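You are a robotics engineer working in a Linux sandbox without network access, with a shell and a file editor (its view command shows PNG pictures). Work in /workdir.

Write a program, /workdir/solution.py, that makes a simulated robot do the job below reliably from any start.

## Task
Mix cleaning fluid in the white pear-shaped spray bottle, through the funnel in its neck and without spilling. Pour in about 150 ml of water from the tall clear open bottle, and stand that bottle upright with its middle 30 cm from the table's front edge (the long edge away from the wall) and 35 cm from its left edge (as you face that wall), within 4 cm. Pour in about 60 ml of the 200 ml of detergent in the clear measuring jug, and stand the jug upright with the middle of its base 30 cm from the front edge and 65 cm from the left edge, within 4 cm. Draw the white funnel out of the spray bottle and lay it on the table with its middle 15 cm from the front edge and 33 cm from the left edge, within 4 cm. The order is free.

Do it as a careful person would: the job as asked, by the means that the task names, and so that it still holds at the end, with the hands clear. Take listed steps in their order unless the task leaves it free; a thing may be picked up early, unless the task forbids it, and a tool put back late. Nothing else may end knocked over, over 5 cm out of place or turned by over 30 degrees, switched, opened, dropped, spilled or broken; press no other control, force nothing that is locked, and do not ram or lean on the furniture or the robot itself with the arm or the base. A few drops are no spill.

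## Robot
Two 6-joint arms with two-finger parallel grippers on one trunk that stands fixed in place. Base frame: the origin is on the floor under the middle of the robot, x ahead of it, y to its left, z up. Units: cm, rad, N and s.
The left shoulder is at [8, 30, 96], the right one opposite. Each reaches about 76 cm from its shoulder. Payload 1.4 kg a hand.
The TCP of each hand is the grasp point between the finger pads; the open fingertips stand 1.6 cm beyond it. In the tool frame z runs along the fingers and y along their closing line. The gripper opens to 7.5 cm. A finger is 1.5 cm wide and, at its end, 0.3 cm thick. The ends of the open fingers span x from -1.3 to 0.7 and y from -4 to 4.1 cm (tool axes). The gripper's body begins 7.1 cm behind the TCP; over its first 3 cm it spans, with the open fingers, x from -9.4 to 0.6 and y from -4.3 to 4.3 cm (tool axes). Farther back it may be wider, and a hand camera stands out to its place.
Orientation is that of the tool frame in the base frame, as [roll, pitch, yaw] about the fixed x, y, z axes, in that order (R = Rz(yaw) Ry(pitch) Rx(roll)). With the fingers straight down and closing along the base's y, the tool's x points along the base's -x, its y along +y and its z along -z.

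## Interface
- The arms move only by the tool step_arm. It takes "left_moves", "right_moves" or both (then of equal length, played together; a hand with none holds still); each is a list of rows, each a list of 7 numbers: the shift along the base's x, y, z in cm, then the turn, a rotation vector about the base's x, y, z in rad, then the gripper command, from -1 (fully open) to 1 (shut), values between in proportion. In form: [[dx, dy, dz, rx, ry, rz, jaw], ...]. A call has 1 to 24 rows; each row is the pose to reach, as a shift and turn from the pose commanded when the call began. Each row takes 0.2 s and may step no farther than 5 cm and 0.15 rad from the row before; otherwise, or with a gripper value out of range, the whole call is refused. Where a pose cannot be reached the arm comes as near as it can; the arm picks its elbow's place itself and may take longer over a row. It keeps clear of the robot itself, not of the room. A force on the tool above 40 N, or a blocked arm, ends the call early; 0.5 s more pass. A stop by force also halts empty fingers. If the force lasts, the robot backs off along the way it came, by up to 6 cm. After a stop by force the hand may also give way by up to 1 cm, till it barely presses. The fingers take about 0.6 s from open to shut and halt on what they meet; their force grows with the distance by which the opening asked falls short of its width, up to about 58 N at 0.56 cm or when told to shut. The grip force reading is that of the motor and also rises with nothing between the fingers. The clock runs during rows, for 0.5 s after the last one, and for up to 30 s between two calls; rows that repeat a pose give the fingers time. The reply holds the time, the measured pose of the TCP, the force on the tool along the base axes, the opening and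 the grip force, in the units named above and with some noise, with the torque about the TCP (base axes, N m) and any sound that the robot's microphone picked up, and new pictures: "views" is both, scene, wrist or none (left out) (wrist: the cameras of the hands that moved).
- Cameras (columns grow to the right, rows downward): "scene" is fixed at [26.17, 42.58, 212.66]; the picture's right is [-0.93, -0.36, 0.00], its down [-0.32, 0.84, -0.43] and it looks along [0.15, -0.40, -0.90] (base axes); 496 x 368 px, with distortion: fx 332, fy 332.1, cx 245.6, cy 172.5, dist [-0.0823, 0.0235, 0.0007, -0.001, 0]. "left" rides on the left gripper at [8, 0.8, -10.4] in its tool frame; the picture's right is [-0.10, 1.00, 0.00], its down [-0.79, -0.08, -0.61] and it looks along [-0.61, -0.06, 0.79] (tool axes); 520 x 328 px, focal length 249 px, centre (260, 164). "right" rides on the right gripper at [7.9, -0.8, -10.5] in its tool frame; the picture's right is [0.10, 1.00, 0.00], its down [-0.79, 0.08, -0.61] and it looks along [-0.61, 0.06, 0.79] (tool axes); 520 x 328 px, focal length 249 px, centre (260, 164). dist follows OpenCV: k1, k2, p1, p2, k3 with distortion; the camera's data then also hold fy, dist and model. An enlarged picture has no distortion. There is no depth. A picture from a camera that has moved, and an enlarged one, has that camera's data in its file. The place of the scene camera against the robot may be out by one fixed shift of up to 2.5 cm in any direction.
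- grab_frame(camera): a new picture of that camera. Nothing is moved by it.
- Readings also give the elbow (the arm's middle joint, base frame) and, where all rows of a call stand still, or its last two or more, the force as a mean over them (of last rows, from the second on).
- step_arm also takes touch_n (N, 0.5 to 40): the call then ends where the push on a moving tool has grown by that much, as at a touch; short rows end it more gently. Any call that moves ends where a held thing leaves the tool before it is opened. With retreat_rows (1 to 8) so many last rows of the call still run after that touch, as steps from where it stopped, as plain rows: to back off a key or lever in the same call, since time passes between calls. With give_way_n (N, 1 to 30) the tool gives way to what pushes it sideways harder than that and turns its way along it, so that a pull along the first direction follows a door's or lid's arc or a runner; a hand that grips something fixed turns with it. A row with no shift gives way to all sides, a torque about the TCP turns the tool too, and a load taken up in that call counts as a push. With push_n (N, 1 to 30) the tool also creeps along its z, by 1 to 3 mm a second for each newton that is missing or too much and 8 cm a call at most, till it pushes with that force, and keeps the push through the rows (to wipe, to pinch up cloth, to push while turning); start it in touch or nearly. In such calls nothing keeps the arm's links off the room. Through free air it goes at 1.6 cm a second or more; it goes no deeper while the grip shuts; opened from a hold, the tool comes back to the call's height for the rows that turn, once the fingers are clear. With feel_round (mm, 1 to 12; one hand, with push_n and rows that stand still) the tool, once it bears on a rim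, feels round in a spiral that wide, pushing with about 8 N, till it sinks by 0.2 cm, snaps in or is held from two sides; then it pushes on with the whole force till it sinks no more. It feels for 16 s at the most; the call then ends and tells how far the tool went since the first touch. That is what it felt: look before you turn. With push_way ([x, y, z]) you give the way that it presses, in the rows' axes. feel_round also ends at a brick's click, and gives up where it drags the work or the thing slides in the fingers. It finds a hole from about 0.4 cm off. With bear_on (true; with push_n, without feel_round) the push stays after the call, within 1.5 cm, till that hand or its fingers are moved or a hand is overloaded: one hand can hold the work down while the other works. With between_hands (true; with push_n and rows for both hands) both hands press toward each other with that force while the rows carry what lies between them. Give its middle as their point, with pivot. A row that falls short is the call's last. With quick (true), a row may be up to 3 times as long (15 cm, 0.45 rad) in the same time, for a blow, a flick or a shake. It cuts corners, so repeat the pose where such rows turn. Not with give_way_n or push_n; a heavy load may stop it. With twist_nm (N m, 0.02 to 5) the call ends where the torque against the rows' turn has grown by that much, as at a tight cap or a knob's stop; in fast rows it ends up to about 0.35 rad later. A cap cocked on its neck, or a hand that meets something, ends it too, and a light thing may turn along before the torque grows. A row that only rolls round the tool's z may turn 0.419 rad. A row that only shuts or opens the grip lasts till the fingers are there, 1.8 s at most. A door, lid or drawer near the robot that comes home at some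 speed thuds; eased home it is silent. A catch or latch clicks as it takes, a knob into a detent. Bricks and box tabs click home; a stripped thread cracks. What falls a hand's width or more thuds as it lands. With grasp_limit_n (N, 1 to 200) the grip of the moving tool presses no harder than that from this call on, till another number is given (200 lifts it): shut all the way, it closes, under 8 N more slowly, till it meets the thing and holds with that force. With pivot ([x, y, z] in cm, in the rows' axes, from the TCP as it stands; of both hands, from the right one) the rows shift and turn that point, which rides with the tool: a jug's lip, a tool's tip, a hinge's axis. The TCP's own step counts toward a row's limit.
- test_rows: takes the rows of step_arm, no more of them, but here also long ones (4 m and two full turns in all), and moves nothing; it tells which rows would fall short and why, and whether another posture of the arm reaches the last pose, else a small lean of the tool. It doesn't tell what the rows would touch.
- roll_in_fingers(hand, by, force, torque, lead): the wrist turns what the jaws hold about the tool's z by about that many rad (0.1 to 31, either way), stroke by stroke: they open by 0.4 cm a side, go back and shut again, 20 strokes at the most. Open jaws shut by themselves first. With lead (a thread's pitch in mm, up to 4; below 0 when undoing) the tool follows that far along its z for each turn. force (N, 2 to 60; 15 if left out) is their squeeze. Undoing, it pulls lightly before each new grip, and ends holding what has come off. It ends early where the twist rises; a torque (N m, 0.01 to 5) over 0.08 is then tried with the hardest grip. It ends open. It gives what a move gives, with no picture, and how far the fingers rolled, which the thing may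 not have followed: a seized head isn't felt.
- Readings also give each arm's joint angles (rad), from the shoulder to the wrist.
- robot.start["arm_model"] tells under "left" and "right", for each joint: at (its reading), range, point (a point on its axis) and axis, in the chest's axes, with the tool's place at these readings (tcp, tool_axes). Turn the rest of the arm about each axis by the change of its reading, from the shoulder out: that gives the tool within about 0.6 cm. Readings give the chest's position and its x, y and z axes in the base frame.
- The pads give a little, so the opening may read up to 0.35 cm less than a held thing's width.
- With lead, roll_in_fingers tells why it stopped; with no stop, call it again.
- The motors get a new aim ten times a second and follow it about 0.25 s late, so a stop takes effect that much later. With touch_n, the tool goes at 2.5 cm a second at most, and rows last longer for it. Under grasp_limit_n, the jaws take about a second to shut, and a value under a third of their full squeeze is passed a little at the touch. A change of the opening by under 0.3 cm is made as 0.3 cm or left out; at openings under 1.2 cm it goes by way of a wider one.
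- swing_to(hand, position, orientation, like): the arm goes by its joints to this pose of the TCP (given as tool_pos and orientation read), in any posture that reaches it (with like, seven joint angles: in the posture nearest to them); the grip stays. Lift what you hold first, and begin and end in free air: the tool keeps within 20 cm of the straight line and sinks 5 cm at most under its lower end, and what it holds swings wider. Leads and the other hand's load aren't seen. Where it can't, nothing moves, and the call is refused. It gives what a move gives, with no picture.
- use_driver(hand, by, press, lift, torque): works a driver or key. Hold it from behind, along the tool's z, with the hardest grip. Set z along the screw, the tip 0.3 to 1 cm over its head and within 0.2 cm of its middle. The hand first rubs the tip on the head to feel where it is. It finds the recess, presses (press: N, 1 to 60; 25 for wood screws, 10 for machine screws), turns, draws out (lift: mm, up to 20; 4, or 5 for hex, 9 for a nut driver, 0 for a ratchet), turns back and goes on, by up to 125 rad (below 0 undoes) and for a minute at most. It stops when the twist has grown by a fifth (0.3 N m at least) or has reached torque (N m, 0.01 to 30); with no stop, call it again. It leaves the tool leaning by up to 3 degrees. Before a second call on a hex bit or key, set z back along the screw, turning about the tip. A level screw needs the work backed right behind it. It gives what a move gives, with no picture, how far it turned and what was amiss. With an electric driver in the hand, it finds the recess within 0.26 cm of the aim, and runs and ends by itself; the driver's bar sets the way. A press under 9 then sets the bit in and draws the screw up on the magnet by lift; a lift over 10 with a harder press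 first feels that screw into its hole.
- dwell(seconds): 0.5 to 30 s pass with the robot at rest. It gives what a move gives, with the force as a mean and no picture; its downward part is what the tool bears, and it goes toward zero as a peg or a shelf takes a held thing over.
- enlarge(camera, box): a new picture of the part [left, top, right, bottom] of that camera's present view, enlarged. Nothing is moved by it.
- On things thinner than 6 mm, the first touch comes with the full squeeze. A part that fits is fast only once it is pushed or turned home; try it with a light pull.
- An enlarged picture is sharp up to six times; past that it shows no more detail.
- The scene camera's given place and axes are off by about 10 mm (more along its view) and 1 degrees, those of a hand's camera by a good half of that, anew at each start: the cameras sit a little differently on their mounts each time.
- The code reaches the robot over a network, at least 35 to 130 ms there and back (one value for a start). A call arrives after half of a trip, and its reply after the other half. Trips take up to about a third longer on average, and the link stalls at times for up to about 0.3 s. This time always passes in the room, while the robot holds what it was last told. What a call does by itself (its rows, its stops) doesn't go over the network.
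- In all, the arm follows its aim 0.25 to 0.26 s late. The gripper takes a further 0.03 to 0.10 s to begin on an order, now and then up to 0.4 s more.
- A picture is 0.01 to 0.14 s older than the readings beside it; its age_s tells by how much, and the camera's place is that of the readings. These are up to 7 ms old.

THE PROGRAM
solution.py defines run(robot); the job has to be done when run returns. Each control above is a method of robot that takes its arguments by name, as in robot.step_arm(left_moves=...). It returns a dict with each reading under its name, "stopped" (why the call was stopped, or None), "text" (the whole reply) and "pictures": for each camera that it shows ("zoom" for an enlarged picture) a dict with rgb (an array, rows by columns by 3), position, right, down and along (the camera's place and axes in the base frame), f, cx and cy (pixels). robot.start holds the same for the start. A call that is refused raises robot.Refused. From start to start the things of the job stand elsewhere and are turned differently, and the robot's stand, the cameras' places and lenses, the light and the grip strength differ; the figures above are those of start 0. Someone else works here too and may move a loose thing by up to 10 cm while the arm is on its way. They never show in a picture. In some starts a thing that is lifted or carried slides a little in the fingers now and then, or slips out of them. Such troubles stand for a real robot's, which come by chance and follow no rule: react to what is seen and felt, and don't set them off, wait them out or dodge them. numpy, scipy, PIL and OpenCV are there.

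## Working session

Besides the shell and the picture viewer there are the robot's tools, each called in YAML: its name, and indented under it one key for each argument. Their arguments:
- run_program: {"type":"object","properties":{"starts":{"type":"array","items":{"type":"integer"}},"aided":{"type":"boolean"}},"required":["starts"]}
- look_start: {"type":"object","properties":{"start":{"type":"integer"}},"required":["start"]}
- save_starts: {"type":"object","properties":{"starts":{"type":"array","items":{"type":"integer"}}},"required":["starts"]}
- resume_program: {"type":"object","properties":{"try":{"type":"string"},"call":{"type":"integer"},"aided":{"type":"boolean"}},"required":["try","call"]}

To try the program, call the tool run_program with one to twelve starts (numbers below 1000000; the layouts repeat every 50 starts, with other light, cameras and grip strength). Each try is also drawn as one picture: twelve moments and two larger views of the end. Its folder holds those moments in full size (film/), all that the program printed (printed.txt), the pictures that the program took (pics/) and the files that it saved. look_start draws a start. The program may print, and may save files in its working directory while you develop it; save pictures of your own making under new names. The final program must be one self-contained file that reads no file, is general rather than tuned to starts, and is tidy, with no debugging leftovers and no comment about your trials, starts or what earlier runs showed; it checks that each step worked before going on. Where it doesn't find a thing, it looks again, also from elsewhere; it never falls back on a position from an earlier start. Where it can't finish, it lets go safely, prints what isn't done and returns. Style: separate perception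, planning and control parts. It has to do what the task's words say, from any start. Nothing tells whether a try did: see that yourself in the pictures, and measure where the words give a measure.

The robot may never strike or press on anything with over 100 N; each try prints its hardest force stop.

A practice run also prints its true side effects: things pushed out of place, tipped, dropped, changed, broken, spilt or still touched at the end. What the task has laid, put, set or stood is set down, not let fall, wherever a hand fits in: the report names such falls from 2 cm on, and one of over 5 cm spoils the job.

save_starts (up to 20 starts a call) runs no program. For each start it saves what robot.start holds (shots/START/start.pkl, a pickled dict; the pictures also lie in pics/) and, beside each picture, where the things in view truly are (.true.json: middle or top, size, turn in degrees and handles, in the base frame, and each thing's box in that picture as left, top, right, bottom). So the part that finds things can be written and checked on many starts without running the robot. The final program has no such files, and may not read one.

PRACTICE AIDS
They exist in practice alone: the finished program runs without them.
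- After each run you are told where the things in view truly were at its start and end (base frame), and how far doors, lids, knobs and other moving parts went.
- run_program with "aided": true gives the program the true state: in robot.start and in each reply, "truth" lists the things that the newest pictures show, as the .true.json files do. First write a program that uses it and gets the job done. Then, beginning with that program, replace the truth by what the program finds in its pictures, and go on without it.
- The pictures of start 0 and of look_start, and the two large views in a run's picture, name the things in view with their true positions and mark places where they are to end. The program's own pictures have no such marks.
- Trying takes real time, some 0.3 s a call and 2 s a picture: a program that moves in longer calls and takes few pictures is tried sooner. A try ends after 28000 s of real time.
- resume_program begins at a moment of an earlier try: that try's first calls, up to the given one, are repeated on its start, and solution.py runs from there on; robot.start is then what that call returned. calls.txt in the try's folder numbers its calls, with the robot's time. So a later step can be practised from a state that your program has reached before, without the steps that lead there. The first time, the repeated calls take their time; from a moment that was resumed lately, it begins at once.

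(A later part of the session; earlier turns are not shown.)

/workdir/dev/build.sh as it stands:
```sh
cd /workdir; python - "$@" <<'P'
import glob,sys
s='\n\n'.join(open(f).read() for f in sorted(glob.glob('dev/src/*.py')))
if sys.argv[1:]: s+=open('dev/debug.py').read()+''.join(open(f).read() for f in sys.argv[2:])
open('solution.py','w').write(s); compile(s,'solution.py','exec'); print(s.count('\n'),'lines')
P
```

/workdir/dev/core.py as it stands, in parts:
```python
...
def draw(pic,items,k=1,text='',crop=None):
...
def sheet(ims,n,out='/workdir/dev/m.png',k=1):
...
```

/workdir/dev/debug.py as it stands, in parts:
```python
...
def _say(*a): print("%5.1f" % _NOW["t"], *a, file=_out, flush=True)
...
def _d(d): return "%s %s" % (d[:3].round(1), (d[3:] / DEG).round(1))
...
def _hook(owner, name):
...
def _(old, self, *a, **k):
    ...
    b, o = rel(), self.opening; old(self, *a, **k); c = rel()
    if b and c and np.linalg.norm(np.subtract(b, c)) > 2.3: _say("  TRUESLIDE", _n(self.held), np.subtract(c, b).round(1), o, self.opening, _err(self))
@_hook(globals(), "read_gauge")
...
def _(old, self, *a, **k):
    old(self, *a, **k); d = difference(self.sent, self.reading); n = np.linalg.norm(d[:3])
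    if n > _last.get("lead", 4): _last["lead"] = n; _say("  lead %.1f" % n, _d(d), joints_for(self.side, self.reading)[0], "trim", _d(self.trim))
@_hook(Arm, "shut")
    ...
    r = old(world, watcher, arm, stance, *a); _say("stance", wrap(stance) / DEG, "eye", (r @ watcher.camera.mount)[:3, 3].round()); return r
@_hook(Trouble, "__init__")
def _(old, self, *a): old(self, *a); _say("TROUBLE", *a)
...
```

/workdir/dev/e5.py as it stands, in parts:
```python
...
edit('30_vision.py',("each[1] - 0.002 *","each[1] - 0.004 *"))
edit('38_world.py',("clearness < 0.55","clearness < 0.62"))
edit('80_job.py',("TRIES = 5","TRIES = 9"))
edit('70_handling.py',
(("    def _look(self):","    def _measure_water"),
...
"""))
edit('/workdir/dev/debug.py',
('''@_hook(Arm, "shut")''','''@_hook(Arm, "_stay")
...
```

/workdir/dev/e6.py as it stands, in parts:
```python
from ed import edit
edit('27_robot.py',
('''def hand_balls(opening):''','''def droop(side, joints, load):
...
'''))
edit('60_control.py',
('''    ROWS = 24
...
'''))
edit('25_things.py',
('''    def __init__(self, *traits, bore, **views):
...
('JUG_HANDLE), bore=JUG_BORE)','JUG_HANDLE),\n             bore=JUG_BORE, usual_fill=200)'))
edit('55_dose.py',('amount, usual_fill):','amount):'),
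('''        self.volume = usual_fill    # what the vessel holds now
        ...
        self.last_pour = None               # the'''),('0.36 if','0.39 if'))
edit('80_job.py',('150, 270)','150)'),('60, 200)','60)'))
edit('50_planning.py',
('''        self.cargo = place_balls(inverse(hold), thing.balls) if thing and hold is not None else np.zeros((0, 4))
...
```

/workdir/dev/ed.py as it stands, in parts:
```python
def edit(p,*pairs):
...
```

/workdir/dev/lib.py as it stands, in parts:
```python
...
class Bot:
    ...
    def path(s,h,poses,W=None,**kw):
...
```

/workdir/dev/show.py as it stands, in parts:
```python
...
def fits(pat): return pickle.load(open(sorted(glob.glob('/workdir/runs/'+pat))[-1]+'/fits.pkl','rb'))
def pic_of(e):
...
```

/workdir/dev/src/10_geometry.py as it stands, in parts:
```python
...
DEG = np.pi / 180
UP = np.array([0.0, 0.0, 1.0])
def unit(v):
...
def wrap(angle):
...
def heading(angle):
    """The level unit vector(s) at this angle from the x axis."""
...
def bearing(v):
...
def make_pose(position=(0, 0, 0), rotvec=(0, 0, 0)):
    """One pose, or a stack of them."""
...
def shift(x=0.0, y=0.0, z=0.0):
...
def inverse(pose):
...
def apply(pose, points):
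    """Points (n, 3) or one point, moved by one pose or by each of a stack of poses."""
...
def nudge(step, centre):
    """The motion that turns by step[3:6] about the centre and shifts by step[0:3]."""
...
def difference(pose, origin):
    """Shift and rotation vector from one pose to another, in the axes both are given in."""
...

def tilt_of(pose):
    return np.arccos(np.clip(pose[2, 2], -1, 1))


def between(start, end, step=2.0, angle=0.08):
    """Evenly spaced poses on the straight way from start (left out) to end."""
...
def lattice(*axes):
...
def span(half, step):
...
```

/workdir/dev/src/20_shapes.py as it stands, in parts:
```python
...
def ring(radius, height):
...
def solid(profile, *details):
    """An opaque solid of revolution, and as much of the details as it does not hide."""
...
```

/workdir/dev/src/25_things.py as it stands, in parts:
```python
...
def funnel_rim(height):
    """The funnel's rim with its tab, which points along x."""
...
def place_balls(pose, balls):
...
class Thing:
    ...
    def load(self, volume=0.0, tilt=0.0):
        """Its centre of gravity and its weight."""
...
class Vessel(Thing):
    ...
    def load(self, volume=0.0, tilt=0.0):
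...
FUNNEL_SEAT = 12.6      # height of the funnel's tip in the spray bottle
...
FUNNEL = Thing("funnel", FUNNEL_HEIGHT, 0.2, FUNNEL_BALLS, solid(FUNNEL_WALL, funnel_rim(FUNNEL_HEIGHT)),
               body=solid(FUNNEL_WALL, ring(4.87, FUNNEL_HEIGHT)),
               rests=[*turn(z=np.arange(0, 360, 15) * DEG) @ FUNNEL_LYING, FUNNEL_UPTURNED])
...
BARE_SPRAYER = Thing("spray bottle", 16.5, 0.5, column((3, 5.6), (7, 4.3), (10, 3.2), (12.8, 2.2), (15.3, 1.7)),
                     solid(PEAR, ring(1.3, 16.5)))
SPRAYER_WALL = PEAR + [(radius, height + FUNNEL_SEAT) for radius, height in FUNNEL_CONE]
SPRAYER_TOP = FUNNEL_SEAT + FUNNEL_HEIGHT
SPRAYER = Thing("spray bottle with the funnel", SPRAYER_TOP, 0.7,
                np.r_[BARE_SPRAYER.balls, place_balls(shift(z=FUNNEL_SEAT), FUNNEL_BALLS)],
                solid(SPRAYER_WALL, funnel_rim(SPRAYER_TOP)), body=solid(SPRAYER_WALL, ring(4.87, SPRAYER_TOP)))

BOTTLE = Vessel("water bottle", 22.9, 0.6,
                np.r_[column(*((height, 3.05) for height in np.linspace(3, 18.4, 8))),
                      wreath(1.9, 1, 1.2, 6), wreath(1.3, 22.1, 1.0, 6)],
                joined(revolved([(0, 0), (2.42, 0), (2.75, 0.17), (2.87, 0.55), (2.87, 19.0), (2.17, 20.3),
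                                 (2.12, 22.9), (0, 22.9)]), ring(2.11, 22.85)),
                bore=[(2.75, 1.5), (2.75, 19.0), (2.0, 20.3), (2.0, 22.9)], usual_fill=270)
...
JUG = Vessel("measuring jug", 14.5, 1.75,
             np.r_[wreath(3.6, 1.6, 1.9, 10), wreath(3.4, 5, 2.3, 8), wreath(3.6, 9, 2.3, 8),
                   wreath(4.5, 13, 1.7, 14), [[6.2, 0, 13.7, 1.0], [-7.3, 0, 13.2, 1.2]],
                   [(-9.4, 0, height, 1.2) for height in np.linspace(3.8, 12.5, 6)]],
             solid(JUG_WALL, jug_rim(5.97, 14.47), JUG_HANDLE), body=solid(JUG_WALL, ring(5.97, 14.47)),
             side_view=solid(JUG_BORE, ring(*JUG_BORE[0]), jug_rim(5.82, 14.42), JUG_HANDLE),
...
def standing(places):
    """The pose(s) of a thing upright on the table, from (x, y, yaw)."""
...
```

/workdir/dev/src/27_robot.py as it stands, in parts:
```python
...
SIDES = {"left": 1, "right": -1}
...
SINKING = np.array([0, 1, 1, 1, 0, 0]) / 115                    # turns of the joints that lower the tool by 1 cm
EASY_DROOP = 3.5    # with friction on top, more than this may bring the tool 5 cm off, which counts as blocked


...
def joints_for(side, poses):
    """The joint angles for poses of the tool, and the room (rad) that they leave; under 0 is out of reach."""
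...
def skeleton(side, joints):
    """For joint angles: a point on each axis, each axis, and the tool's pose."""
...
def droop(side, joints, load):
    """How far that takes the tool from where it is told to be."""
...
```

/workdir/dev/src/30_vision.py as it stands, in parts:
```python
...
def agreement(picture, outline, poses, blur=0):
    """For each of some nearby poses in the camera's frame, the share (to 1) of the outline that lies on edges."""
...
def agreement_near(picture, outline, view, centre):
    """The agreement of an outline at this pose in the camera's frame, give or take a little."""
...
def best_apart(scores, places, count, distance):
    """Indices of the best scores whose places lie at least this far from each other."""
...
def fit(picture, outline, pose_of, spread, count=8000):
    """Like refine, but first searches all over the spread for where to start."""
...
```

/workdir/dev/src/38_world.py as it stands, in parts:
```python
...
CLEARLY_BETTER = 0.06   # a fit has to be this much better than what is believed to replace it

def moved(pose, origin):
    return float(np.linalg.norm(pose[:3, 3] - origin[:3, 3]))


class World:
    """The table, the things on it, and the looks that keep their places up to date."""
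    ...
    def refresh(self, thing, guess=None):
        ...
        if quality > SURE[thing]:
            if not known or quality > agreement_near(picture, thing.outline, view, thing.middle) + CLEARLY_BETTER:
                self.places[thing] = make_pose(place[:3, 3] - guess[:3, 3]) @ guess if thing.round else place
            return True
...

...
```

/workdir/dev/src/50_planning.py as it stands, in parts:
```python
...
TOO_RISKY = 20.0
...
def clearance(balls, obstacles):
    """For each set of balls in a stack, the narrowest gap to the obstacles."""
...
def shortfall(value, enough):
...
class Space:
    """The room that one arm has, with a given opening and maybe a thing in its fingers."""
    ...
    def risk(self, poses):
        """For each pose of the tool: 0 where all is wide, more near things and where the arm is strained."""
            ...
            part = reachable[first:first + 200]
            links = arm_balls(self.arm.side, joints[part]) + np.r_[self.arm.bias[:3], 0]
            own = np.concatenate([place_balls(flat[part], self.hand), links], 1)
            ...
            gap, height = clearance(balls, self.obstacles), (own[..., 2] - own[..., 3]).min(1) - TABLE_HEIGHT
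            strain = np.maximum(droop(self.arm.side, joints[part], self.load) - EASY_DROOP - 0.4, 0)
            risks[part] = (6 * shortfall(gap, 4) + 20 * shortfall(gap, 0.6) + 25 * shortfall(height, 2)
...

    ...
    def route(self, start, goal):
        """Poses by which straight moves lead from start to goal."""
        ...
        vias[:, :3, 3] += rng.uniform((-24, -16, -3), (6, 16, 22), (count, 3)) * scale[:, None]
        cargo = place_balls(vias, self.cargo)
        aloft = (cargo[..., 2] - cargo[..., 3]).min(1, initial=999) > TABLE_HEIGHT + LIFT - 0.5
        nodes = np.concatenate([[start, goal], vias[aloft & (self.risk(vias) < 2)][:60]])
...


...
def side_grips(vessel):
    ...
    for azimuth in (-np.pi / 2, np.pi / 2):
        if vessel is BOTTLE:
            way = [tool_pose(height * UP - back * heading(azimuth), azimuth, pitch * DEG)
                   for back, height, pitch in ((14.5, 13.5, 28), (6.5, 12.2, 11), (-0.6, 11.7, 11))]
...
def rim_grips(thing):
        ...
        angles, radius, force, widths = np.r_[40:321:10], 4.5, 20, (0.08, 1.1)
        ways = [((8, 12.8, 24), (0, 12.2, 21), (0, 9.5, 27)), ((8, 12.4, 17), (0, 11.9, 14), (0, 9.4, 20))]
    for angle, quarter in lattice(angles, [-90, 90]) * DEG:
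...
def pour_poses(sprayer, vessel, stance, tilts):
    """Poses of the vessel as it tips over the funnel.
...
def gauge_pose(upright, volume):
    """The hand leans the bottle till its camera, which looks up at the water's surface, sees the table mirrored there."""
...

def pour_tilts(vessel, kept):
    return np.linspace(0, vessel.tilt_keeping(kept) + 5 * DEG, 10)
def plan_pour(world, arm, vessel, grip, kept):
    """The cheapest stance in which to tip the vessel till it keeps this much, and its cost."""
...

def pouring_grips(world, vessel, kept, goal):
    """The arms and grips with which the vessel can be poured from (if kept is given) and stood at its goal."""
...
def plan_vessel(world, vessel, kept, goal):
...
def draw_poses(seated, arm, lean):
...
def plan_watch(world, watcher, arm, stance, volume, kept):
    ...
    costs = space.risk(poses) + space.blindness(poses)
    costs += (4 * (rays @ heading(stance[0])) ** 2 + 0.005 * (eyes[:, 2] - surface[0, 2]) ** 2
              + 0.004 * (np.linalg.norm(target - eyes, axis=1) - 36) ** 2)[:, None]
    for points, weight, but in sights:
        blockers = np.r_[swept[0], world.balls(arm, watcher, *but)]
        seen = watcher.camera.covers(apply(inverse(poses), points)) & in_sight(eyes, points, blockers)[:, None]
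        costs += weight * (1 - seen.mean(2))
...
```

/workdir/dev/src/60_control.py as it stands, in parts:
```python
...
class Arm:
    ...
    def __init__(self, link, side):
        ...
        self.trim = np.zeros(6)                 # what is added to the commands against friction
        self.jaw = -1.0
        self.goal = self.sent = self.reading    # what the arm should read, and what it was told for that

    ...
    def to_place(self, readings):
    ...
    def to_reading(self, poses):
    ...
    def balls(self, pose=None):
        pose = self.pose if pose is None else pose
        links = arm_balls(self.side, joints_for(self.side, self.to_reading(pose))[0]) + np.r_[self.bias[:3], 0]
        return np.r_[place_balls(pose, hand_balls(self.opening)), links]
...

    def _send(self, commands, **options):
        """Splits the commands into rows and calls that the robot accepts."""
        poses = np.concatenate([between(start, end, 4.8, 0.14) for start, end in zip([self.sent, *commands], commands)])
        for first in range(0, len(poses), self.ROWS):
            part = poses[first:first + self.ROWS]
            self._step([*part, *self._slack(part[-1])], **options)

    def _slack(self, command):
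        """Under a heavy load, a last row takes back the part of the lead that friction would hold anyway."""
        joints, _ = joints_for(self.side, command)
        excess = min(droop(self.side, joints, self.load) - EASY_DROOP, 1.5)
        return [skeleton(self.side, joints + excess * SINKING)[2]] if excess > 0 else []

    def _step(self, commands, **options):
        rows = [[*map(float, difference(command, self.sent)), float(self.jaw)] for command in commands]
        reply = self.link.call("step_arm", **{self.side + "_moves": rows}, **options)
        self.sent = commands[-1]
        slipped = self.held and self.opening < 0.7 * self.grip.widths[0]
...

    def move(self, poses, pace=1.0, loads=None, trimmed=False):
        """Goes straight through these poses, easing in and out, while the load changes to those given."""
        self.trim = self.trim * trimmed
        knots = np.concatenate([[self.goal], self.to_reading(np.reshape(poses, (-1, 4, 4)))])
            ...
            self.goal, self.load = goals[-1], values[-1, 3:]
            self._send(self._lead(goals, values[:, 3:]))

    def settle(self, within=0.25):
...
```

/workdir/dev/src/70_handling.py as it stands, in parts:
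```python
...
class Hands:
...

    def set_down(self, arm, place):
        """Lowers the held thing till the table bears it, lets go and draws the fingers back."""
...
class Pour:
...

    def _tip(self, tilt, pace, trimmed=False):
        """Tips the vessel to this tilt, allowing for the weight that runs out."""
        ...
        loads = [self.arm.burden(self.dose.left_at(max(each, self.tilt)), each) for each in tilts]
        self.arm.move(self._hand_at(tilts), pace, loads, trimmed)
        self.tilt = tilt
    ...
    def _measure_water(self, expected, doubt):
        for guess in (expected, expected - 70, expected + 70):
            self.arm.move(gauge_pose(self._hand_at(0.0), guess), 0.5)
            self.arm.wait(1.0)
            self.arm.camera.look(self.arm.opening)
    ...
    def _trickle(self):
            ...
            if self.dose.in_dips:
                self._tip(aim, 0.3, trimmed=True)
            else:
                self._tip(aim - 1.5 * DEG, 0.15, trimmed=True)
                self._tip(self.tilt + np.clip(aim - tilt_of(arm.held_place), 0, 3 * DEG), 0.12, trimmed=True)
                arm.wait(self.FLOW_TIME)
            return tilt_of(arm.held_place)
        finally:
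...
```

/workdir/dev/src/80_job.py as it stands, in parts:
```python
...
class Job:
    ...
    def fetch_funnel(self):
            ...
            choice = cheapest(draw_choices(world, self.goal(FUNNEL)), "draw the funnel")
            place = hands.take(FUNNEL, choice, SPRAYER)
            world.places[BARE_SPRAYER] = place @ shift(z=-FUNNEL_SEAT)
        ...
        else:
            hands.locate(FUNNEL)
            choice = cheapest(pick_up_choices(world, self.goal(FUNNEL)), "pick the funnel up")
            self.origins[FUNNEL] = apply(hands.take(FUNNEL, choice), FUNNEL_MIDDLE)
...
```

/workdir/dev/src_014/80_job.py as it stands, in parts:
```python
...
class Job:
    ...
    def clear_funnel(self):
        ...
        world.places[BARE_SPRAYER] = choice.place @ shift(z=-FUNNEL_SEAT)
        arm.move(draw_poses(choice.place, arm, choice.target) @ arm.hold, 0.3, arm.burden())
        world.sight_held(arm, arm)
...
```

```bash
cd /workdir/dev; cat > e7.py <<'E'
from ed import edit
edit('27_robot.py',
('''EASY_DROOP = 3.5    # with friction on top, more than this may bring the tool 5 cm off, which counts as blocked
''','''MOST_LEAD = 4.4     # an arm that ends a move 5 cm short of its command counts as blocked
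'''))
edit('60_control.py',
('''        self.jaw = -1.0
''','''        self.friction = 1.0                     # how far it has been seen to trail, beyond its droop
        self.kept_back = []                     # commands that go out with the next ones
        self.jaw = -1.0
'''),
(('''    def _send(self''','''    def _step(self'''),'''    def _send(self, commands, **options):
        """Splits the commands into rows and calls that the robot accepts.

        Under a heavy load, a last row takes back the part of the lead that friction holds anyway.
        """
        commands, self.kept_back = [self.sent, *self.kept_back, *commands], []
        poses = np.concatenate([between(start, end, 4.8, 0.14) for start, end in zip(commands, commands[1:])])
        for first in range(0, len(poses), self.ROWS):
            part = list(poses[first:first + self.ROWS])
            end, (joints, _) = part[-1], joints_for(self.side, part[-1])
            sinks = droop(self.side, joints, self.load)
            slack = min(sinks + self.friction - MOST_LEAD, 2.0)
            self._step(part + [skeleton(self.side, joints + slack * SINKING)[2]] * bool(slack > 0), **options)
            if sinks > 2.5:
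                self.friction = np.clip(moved(end, self.reading) - sinks, self.friction, 1.7)

'''),
('''    def move(self, poses, pace=1.0, loads=None, trimmed=False):
        """Goes straight through these poses, easing in and out, while the load changes to those given."""
''','''    def move(self, poses, pace=1.0, loads=None, trimmed=False, pause=0):
        """Goes straight through these poses, easing in and out, while the load changes to those given.

        With a pause of some rows, the move is kept back, so that the next one follows it without delay.
        """
'''),
('''            self._send(self._lead(goals, values[:, 3:]))
''','''            self.kept_back += list(self._lead(goals, values[:, 3:]))
            if not pause:
                self._send([])
        self.kept_back += self.kept_back[-1:] * pause
'''))
edit('50_planning.py',
('- EASY_DROOP - 0.4, 0)','- MOST_LEAD + 0.5, 0)'),
('np.r_[self.arm.bias[:3], 0]','np.r_[self.arm.bias[:2], 0, 0]'),
('''        cargo = place_balls(vias, self.cargo)
''','''        if not len(self.cargo):
            ends = joints_for(self.arm.side, self.arm.to_reading(np.array([start, goal])))[0]
            joints = np.linspace(*ends, 20) + rng.normal(0, 0.12, (20, 6))
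            vias[:20] = self.arm.to_place(skeleton(self.arm.side, joints)[2])
        cargo = place_balls(vias, self.cargo)
'''),
('(0, 9.5, 27)','(0, 9.85, 27)'),('(0, 9.4, 20)','(0, 9.7, 20)'),
('''def pour_tilts(''','''def plan_gauges(world, arm, upright, volume):
    """Poses in which to try to read the bottle's level, best with nothing behind the bottle."""
    yaws = span(40, 10) * DEG
    turned = nudge(np.c_[np.zeros((len(yaws), 5)), yaws], upright[:3, 3]) @ upright
    space = Space(world, arm, arm.opening, BOTTLE, arm.hold)
    risks = space.risk(np.array([turned, gauge_pose(turned, volume - 70)])).max(0)
    on_the_way = (yaws * yaws[:, None] >= 0) & (np.abs(yaws) <= np.abs(yaws[:, None]))
    behind = place_balls(standing(np.c_[turned[:, :2, 3], bearing(turned[:, :3, 2])]),
                         lattice(np.arange(10, 50, 5.0), [0], [8], [0]))
    costs = (np.where(on_the_way, risks, 0).max(1) + 2 * yaws ** 2
             + 3 * np.minimum(shortfall(clearance(behind, space.obstacles), 7), 1))
    poses = turned[best_apart(-np.minimum(costs, 1e3 + yaws ** 2), yaws[:, None], 2, 15 * DEG)]
    poses = poses[:1 + (space.risk(between(*poses)).max() < TOO_RISKY / 2)]
    return [*gauge_pose(poses, volume), gauge_pose(poses[0], volume - 70), gauge_pose(poses[0], volume + 70)]


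def pour_tilts('''),
('costs += (4 * (rays @ heading(stance[0])) ** 2 + 0.005','costs += ((4 if vessel is JUG else 1.5) * (rays @ heading(stance[0])) ** 2\n              + 0.005'),
('world.balls(arm, watcher, *but)]\n','world.balls(arm, watcher, *but)] + [0, 0, 0, 0.6]\n'))
edit('60_control.py',('+ np.r_[self.bias[:3], 0]','+ np.r_[self.bias[:2], 0, 0]'))
edit('70_handling.py',
('''        for guess in (expected, expected - 70, expected + 70):
            self.arm.move(gauge_pose(self._hand_at(0.0), guess), 0.5)
''','''        for pose in plan_gauges(self.world, self.arm, self._hand_at(0.0), expected):
            self.arm.move(pose, 0.5)
'''),
('def _tip(self, tilt, pace, trimmed=False):','def _tip(self, tilt, pace, **options):'),('pace, loads, trimmed)','pace, loads, **options)'),
('''                self._tip(aim, 0.3, trimmed=True)
            else:
                self._tip(aim - 1.5 * DEG, 0.15, trimmed=True)
                self._tip(self.tilt + np.clip(aim - tilt_of(arm.held_place), 0, 3 * DEG), 0.12, trimmed=True)
                arm.wait(self.FLOW_TIME)
''','''                self._tip(aim, 0.3, trimmed=True, pause=3)
                return aim
            self._tip(aim - 1.5 * DEG, 0.15, trimmed=True)
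            self._tip(self.tilt + np.clip(aim - tilt_of(arm.held_place), 0, 3 * DEG), 0.12, trimmed=True)
            arm.wait(self.FLOW_TIME)
'''),
('''    def set_down(self''','''    def draw_out(self, arm, seated, lean):
        """Draws the funnel up through the neck, by its stem's place, as it may have tilted in the fingers."""
        self.check_hold(arm)
        self.world.places[BARE_SPRAYER] = seated @ shift(z=-FUNNEL_SEAT)
        astray = (apply(arm.held_place, 1.5 * UP) - apply(seated, 1.5 * UP)) * [1, 1, 0]
        arm.move(make_pose(-np.clip(astray, -2, 2)) @ draw_poses(seated, arm, lean) @ inverse(seated) @ arm.pose,
                 0.3, arm.burden(), trimmed=True)
        arm.settle(0.8)

    def set_down(self'''))
edit('80_job.py',(('''            place = hands.take(FUNNEL, choice, SPRAYER)''','''        else:
            hands.locate(FUNNEL)'''),'''            hands.draw_out(choice.arm, hands.take(FUNNEL, choice, SPRAYER), choice.target)
'''))
edit('55_dose.py',('0.39 if','0.36 if'))
edit('38_world.py',
('''            if not known or quality > agreement_near(picture, thing.outline, view, thing.middle) + CLEARLY_BETTER:
''','''            better = quality > agreement_near(picture, thing.outline, view, thing.middle) + CLEARLY_BETTER
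            if not known or better and (share > 0.8 or moved(place, guess) > 1.2):
'''),
('''def moved(pose, origin):
    return float(np.linalg.norm(pose[:3, 3] - origin[:3, 3]))


''',''))
edit('10_geometry.py',('''def tilt_of(''','''def moved(pose, origin):
    return float(np.linalg.norm(pose[:3, 3] - origin[:3, 3]))


def tilt_of('''))
E
cat ed.py; python e7.py; sed -n '/def _send/,/def _stay/p' src/60_control.py | head -24
cat > t_crease.py <<'E'
import sys; sys.path.insert(0,'/workdir/dev')
from show import *
rng=np.random.default_rng(1); S=[1,1,.4]+[1.3*DEG]*3
rows=[]
for d in sorted(glob.glob('/workdir/runs/02[18]_start*')):
    L=pickle.load(open(d+'/fits.pkl','rb'))
    for i,e in enumerate(L):
        if e['thing']==SPRAYER.name and e['tag']!='scene' and np.linalg.norm(apply(e['pose'],22*UP))<16:
            p=pic_of(e); T=e['pose']
            rows.append([agreement(p,solid(SPRAYER_WALL[-3:-1][:1]+SPRAYER_WALL[-2:],ring(4.6,z)) if 0 else (lambda eye,z=z:(lambda P,Tn:(P[k:=(P@unit(eye*[1,1,0])>2.5)],Tn[k]))(*ring(4.6,z)(eye))),T[None])[0] for z in FUNNEL_SEAT+np.arange(8.1,10,.1)])
print(len(rows)); print(np.arange(8.1,10,.1)); print(np.percentile(rows,[20,50,80],axis=0))
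E
sed -i 's/(lambda P,Tn:(P\[k:=(P@unit(eye\*\[1,1,0\])>2.5)\],Tn\[k\]))/(lambda P,Tn:(P[P@unit(eye*[1,1,0])>2.5],Tn[P@unit(eye*[1,1,0])>2.5]))/' t_crease.py; python t_crease.py
```

```text
def edit(p,*pairs):
    p='/workdir/dev/src/'+p if '/' not in p else p
    s=open(p).read()
    for a,b in pairs:
        if isinstance(a,tuple):
            i=s.index(a[0]); j=s.index(a[1],i) if a[1] else len(s); s=s[:i]+b+s[j:]
        else:
            assert s.count(a)==1,(p,a,s.count(a)); s=s.replace(a,b)
    open(p,'w').write(s)
    def _send(self, commands, **options):
        """Splits the commands into rows and calls that the robot accepts.

        Under a heavy load, a last row takes back the part of the lead that friction holds anyway.
        """
        commands, self.kept_back = [self.sent, *self.kept_back, *commands], []
        poses = np.concatenate([between(start, end, 4.8, 0.14) for start, end in zip(commands, commands[1:])])
        for first in range(0, len(poses), self.ROWS):
            part = list(poses[first:first + self.ROWS])
            end, (joints, _) = part[-1], joints_for(self.side, part[-1])
            sinks = droop(self.side, joints, self.load)
            slack = min(sinks + self.friction - MOST_LEAD, 2.0)
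            self._step(part + [skeleton(self.side, joints + slack * SINKING)[2]] * bool(slack > 0), **options)
            if sinks > 2.5:
                self.friction = np.clip(moved(end, self.reading) - sinks, self.friction, 1.7)

    def _step(self, commands, **options):
        rows = [[*map(float, difference(command, self.sent)), float(self.jaw)] for command in commands]
        reply = self.link.call("step_arm", **{self.side + "_moves": rows}, **options)
        self.sent = commands[-1]
        slipped = self.held and self.opening < 0.7 * self.grip.widths[0]
        if slipped:
            self.lost, self.held, self.load = self.held, None, np.zeros(4)
        stopped = reply.get("stopped") or "out of reach" in reply["text"]
36
[ 8.1  8.2  8.3  8.4  8.5  8.6  8.7  8.8  8.9  9.   9.1  9.2  9.3  9.4  9.5  9.6  9.7  9.8  9.9 10. ]
[[-0.09 -0.09 -0.09 -0.06 -0.04  0.11  0.29  0.1  -0.03 -0.05 -0.05 -0.05 -0.02  0.01  0.13  0.46  0.78  0.86  0.51  0.03]
 [-0.06 -0.07 -0.06 -0.05 -0.    0.36  0.45  0.22  0.   -0.03 -0.03 -0.03  0.    0.06  0.24  0.59  0.9   0.93  0.8   0.15]
 [-0.02 -0.01 -0.03 -0.02  0.08  0.52  0.63  0.34  0.08  0.   -0.01 -0.    0.04  0.18  0.45  0.74  0.93  0.95  0.94  0.54]]
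```

```bash
cd /workdir/dev; python - <<'E'
from ed import edit
edit('70_handling.py',('0.3, arm.burden(), trimmed=True)','0.3, arm.burden())'))
edit('25_things.py',('body=solid(SPRAYER_WALL, ring(4.87, SPRAYER_TOP)))','''body=solid(SPRAYER_WALL, ring(4.87, SPRAYER_TOP)),
                side_view=solid(SPRAYER_WALL, funnel_rim(SPRAYER_TOP), ring(4.62, FUNNEL_SEAT + 8.66)))'''))
E
cat > t_crease.py <<'E'
import sys; sys.path.insert(0,'/workdir/dev')
from show import *
S=np.array([1,1,.4]+[1.3*DEG]*3); ims=[]
for run,i,j in (('028_start20',48,47),('028_start20',50,47),('028_start20',47,47),('028_start20',52,52),('028_start22',69,69),('028_start23',45,45)):
    L=fits(run); p=pic_of(L[i]); T0=L[j]['pose']; c=apply(inverse(T0),[0,0,13.])
    v,q=fit(p,SPRAYER.side_view,lambda s:T0@nudge(s,c),S*2,30000); T=T0@nudge(v,c); ims.append(draw(p,[(SPRAYER.side_view,T)],1,'%.2f'%q))
    for name,o,sp in (('old',SPRAYER.outline,S),('new',SPRAYER.side_view,S),('wide',SPRAYER.side_view,S*[1,1,1.5,1.7,1.7,1])):
        rng=np.random.default_rng(1); e=[]
        for k in range(8):
            T1=T@nudge(rng.normal(0,1,6)*[.7,.7,.5,2*DEG,2*DEG,DEG],c); v,q=fit(p,o,lambda s:T1@nudge(s,c),sp); e.append(np.linalg.norm(apply(inverse(T1@nudge(v,c)),[0,0,13.])-apply(inverse(T),[0,0,13.])))
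        print(run,i,name,np.round(e,1),'%.2f'%q)
sheet(ims,3)
E
python t_crease.py
```

```text
028_start20 48 old [0.1 1.9 0.  0.3 0.1 0.3 1.8 1.8] 0.73
028_start20 48 new [0.  0.  0.  0.1 0.  0.3 0.2 0. ] 0.64
028_start20 48 wide [0.  0.  0.  0.1 0.  0.2 0.1 0. ] 0.63
028_start20 50 old [0.1 0.1 0.1 0.2 0.  0.4 0.3 0. ] 0.68
028_start20 50 new [0.1 0.1 0.1 0.2 0.1 0.3 0.1 0.1] 0.70
028_start20 50 wide [0.1 0.1 0.1 0.2 0.1 0.2 0.  0.1] 0.71
028_start20 47 old [0.1 0.1 0.1 0.3 0.2 2.5 0.5 2.3] 0.74
028_start20 47 new [0.1 0.1 0.1 0.1 0.  0.4 0.2 0. ] 0.62
028_start20 47 wide [0.  0.  0.  0.1 0.  0.2 0.1 0. ] 0.62
028_start20 52 old [0.1 0.1 0.1 0.1 0.  0.5 0.1 0.1] 0.67
028_start20 52 new [0.1 0.1 0.1 0.1 0.  0.2 0.  0.1] 0.66
028_start20 52 wide [0.1 0.  0.1 0.  0.  0.1 0.1 0.1] 0.66
028_start22 69 old [0.1 0.1 0.1 0.1 0.1 0.3 0.  0. ] 0.67
028_start22 69 new [0.1 0.  0.  0.1 0.  0.2 0.1 0.1] 0.66
028_start22 69 wide [0.  0.  0.  0.1 0.  0.1 0.1 0.1] 0.66
028_start23 45 old [0.3 0.1 0.1 0.1 0.  0.3 0.1 0. ] 0.70
028_start23 45 new [0.1 0.1 0.1 0.1 0.  0.2 0.1 0. ] 0.74
028_start23 45 wide [0.  0.1 0.  0.1 0.1 0.1 0.  0. ] 0.74
```

View /workdir/dev/m.png

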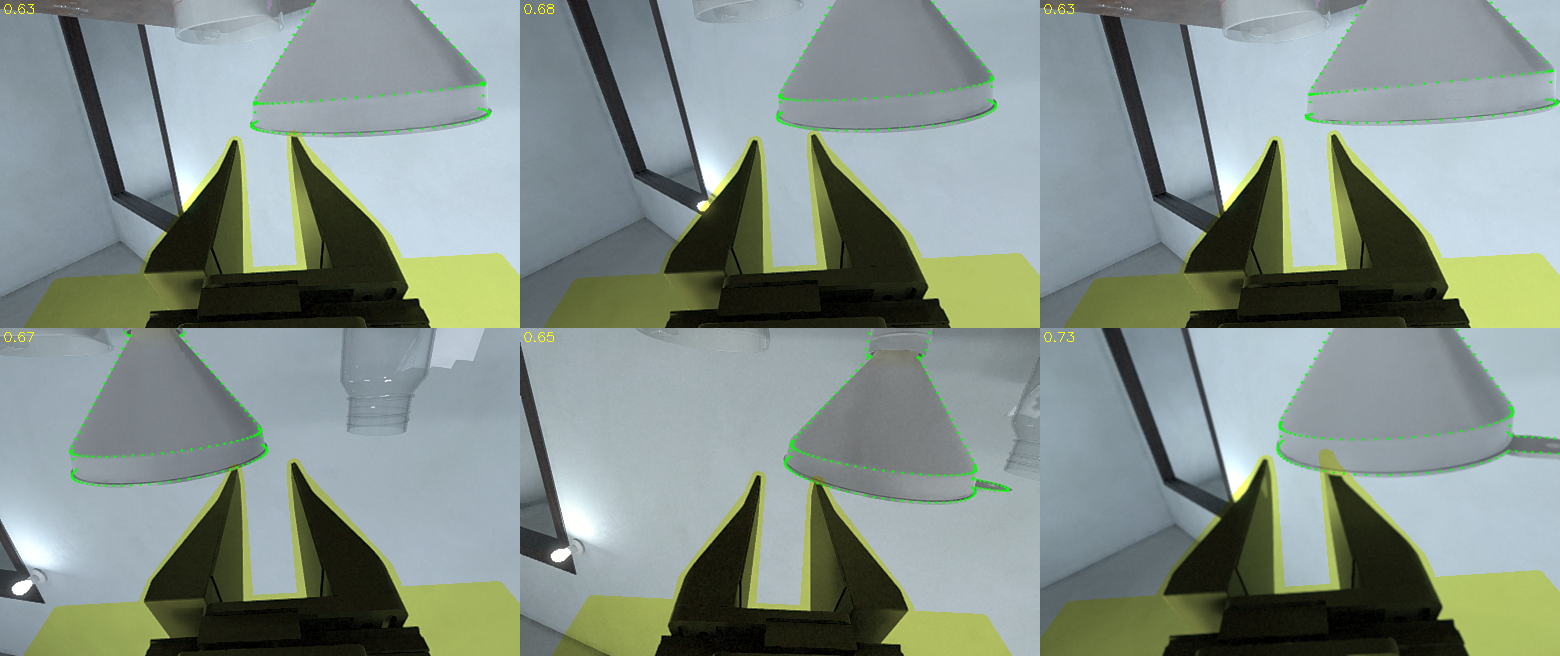

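```bash
cd /workdir/dev; python - <<'E'
from ed import edit
edit('/workdir/dev/debug.py',('''@_hook(Trouble, "__init__")''','''@_hook(globals(), "plan_gauges")
def _(old, world, arm, upright, *a):
    r = old(world, arm, upright, *a); _say("  gauge yaws", [round(difference(p, upright)[5] / DEG) for p in r]); return r
@_hook(Trouble, "__init__")'''),('''joints_for(self.side, self.reading)[0], "trim", _d(self.trim))''','''"friction %.1f" % self.friction)'''),('> 2.3: _say("  TRUESLIDE"','> 2.6: _say("  TRUESLIDE"'))
E
cat > t_q.py <<'E'
from t_plan import *
for s in (19,22,10,3):
    w,arms=mk(s); c=plan_vessel(w,BOTTLE,120,apply(w.table,(30,-35,0))); a=c.arm; a.held,a.grip,a.hold=BOTTLE,c.grip,c.grip.way[-1]; del w.places[BOTTLE]
    d,_=plan_pour(w,a,BOTTLE,c.grip,120); up=pour_poses(w.places[SPRAYER],BOTTLE,d,0.)@a.hold; setpose(a,up); o=arms[a is arms[0]]
    p=plan_watch(w,o,a,d,270,120); r=Space(w,o,7.5).route(o.aim,p); setpose(o,p)
    print(s,wrap(d)/DEG,(p@o.camera.mount)[:3,3],len(r),[round(difference(q,up)[5]/DEG) for q in plan_gauges(w,a,up,270)])
E
python t_q.py && bash build.sh dev
```

```text
19 [-72. -12.] [ 29.   -24.55 119.  ] 1 [0, -20, 0, 0]
22 [32. 12.] [ 34.   -42.31 114.  ] 2 [10, 30, 10, 10]
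10 [-72. -12.] [ 24.   -23.05 119.  ] 2 [0, -20, 0, 0]
3 [-96. -18.] [ 34.   -24.88 109.  ] 1 [0, -20, 0, 0]
2234 lines
```

```bash
cd /workdir/dev; python - <<'E'
from ed import edit
edit('50_planning.py',(('''    if vessel is BOTTLE:
        poses = np.concatenate([poses, gauge''','''def pouring_grips'''),'''    costs = 0.5 * (1 + SIDES[arm.side] * np.sin(stances[:, 0]) + np.cos(stances[:, 0]) ** 2)
    costs += (2 if vessel.round else 20) * stances[:, 1] ** 2
    if vessel is BOTTLE:    # it has to be gauged, and the wrist is not to hide it from the other hand
        poses = np.concatenate([poses, gauge_pose(poses[:, :1], kept)], 1)
        costs += 2.5 * np.maximum(SIDES[arm.side] * bearing(poses[:, 0, :3, 2]) + 15 * DEG, 0)
    risks = Space(world, arm, np.mean(grip.widths), vessel, grip.way[-1]).risk(poses)
    costs += risks.max(1) + 0.3 * risks.mean(1)
    return stances[costs.argmin()], costs.min()


'''))
E
python t_q.py && bash build.sh dev
```

```text
19 [-112.  -24.] [ 29.  -14.7 109. ] 2 [0, -20, 0, 0]
22 [32. 12.] [ 34.   -42.31 114.  ] 2 [10, 30, 10, 10]
10 [-112.  -24.] [ 24.  -13.2 109. ] 2 [0, -20, 0, 0]
3 [-96. -18.] [ 34.   -24.88 109.  ] 1 [0, -20, 0, 0]
2236 lines
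```

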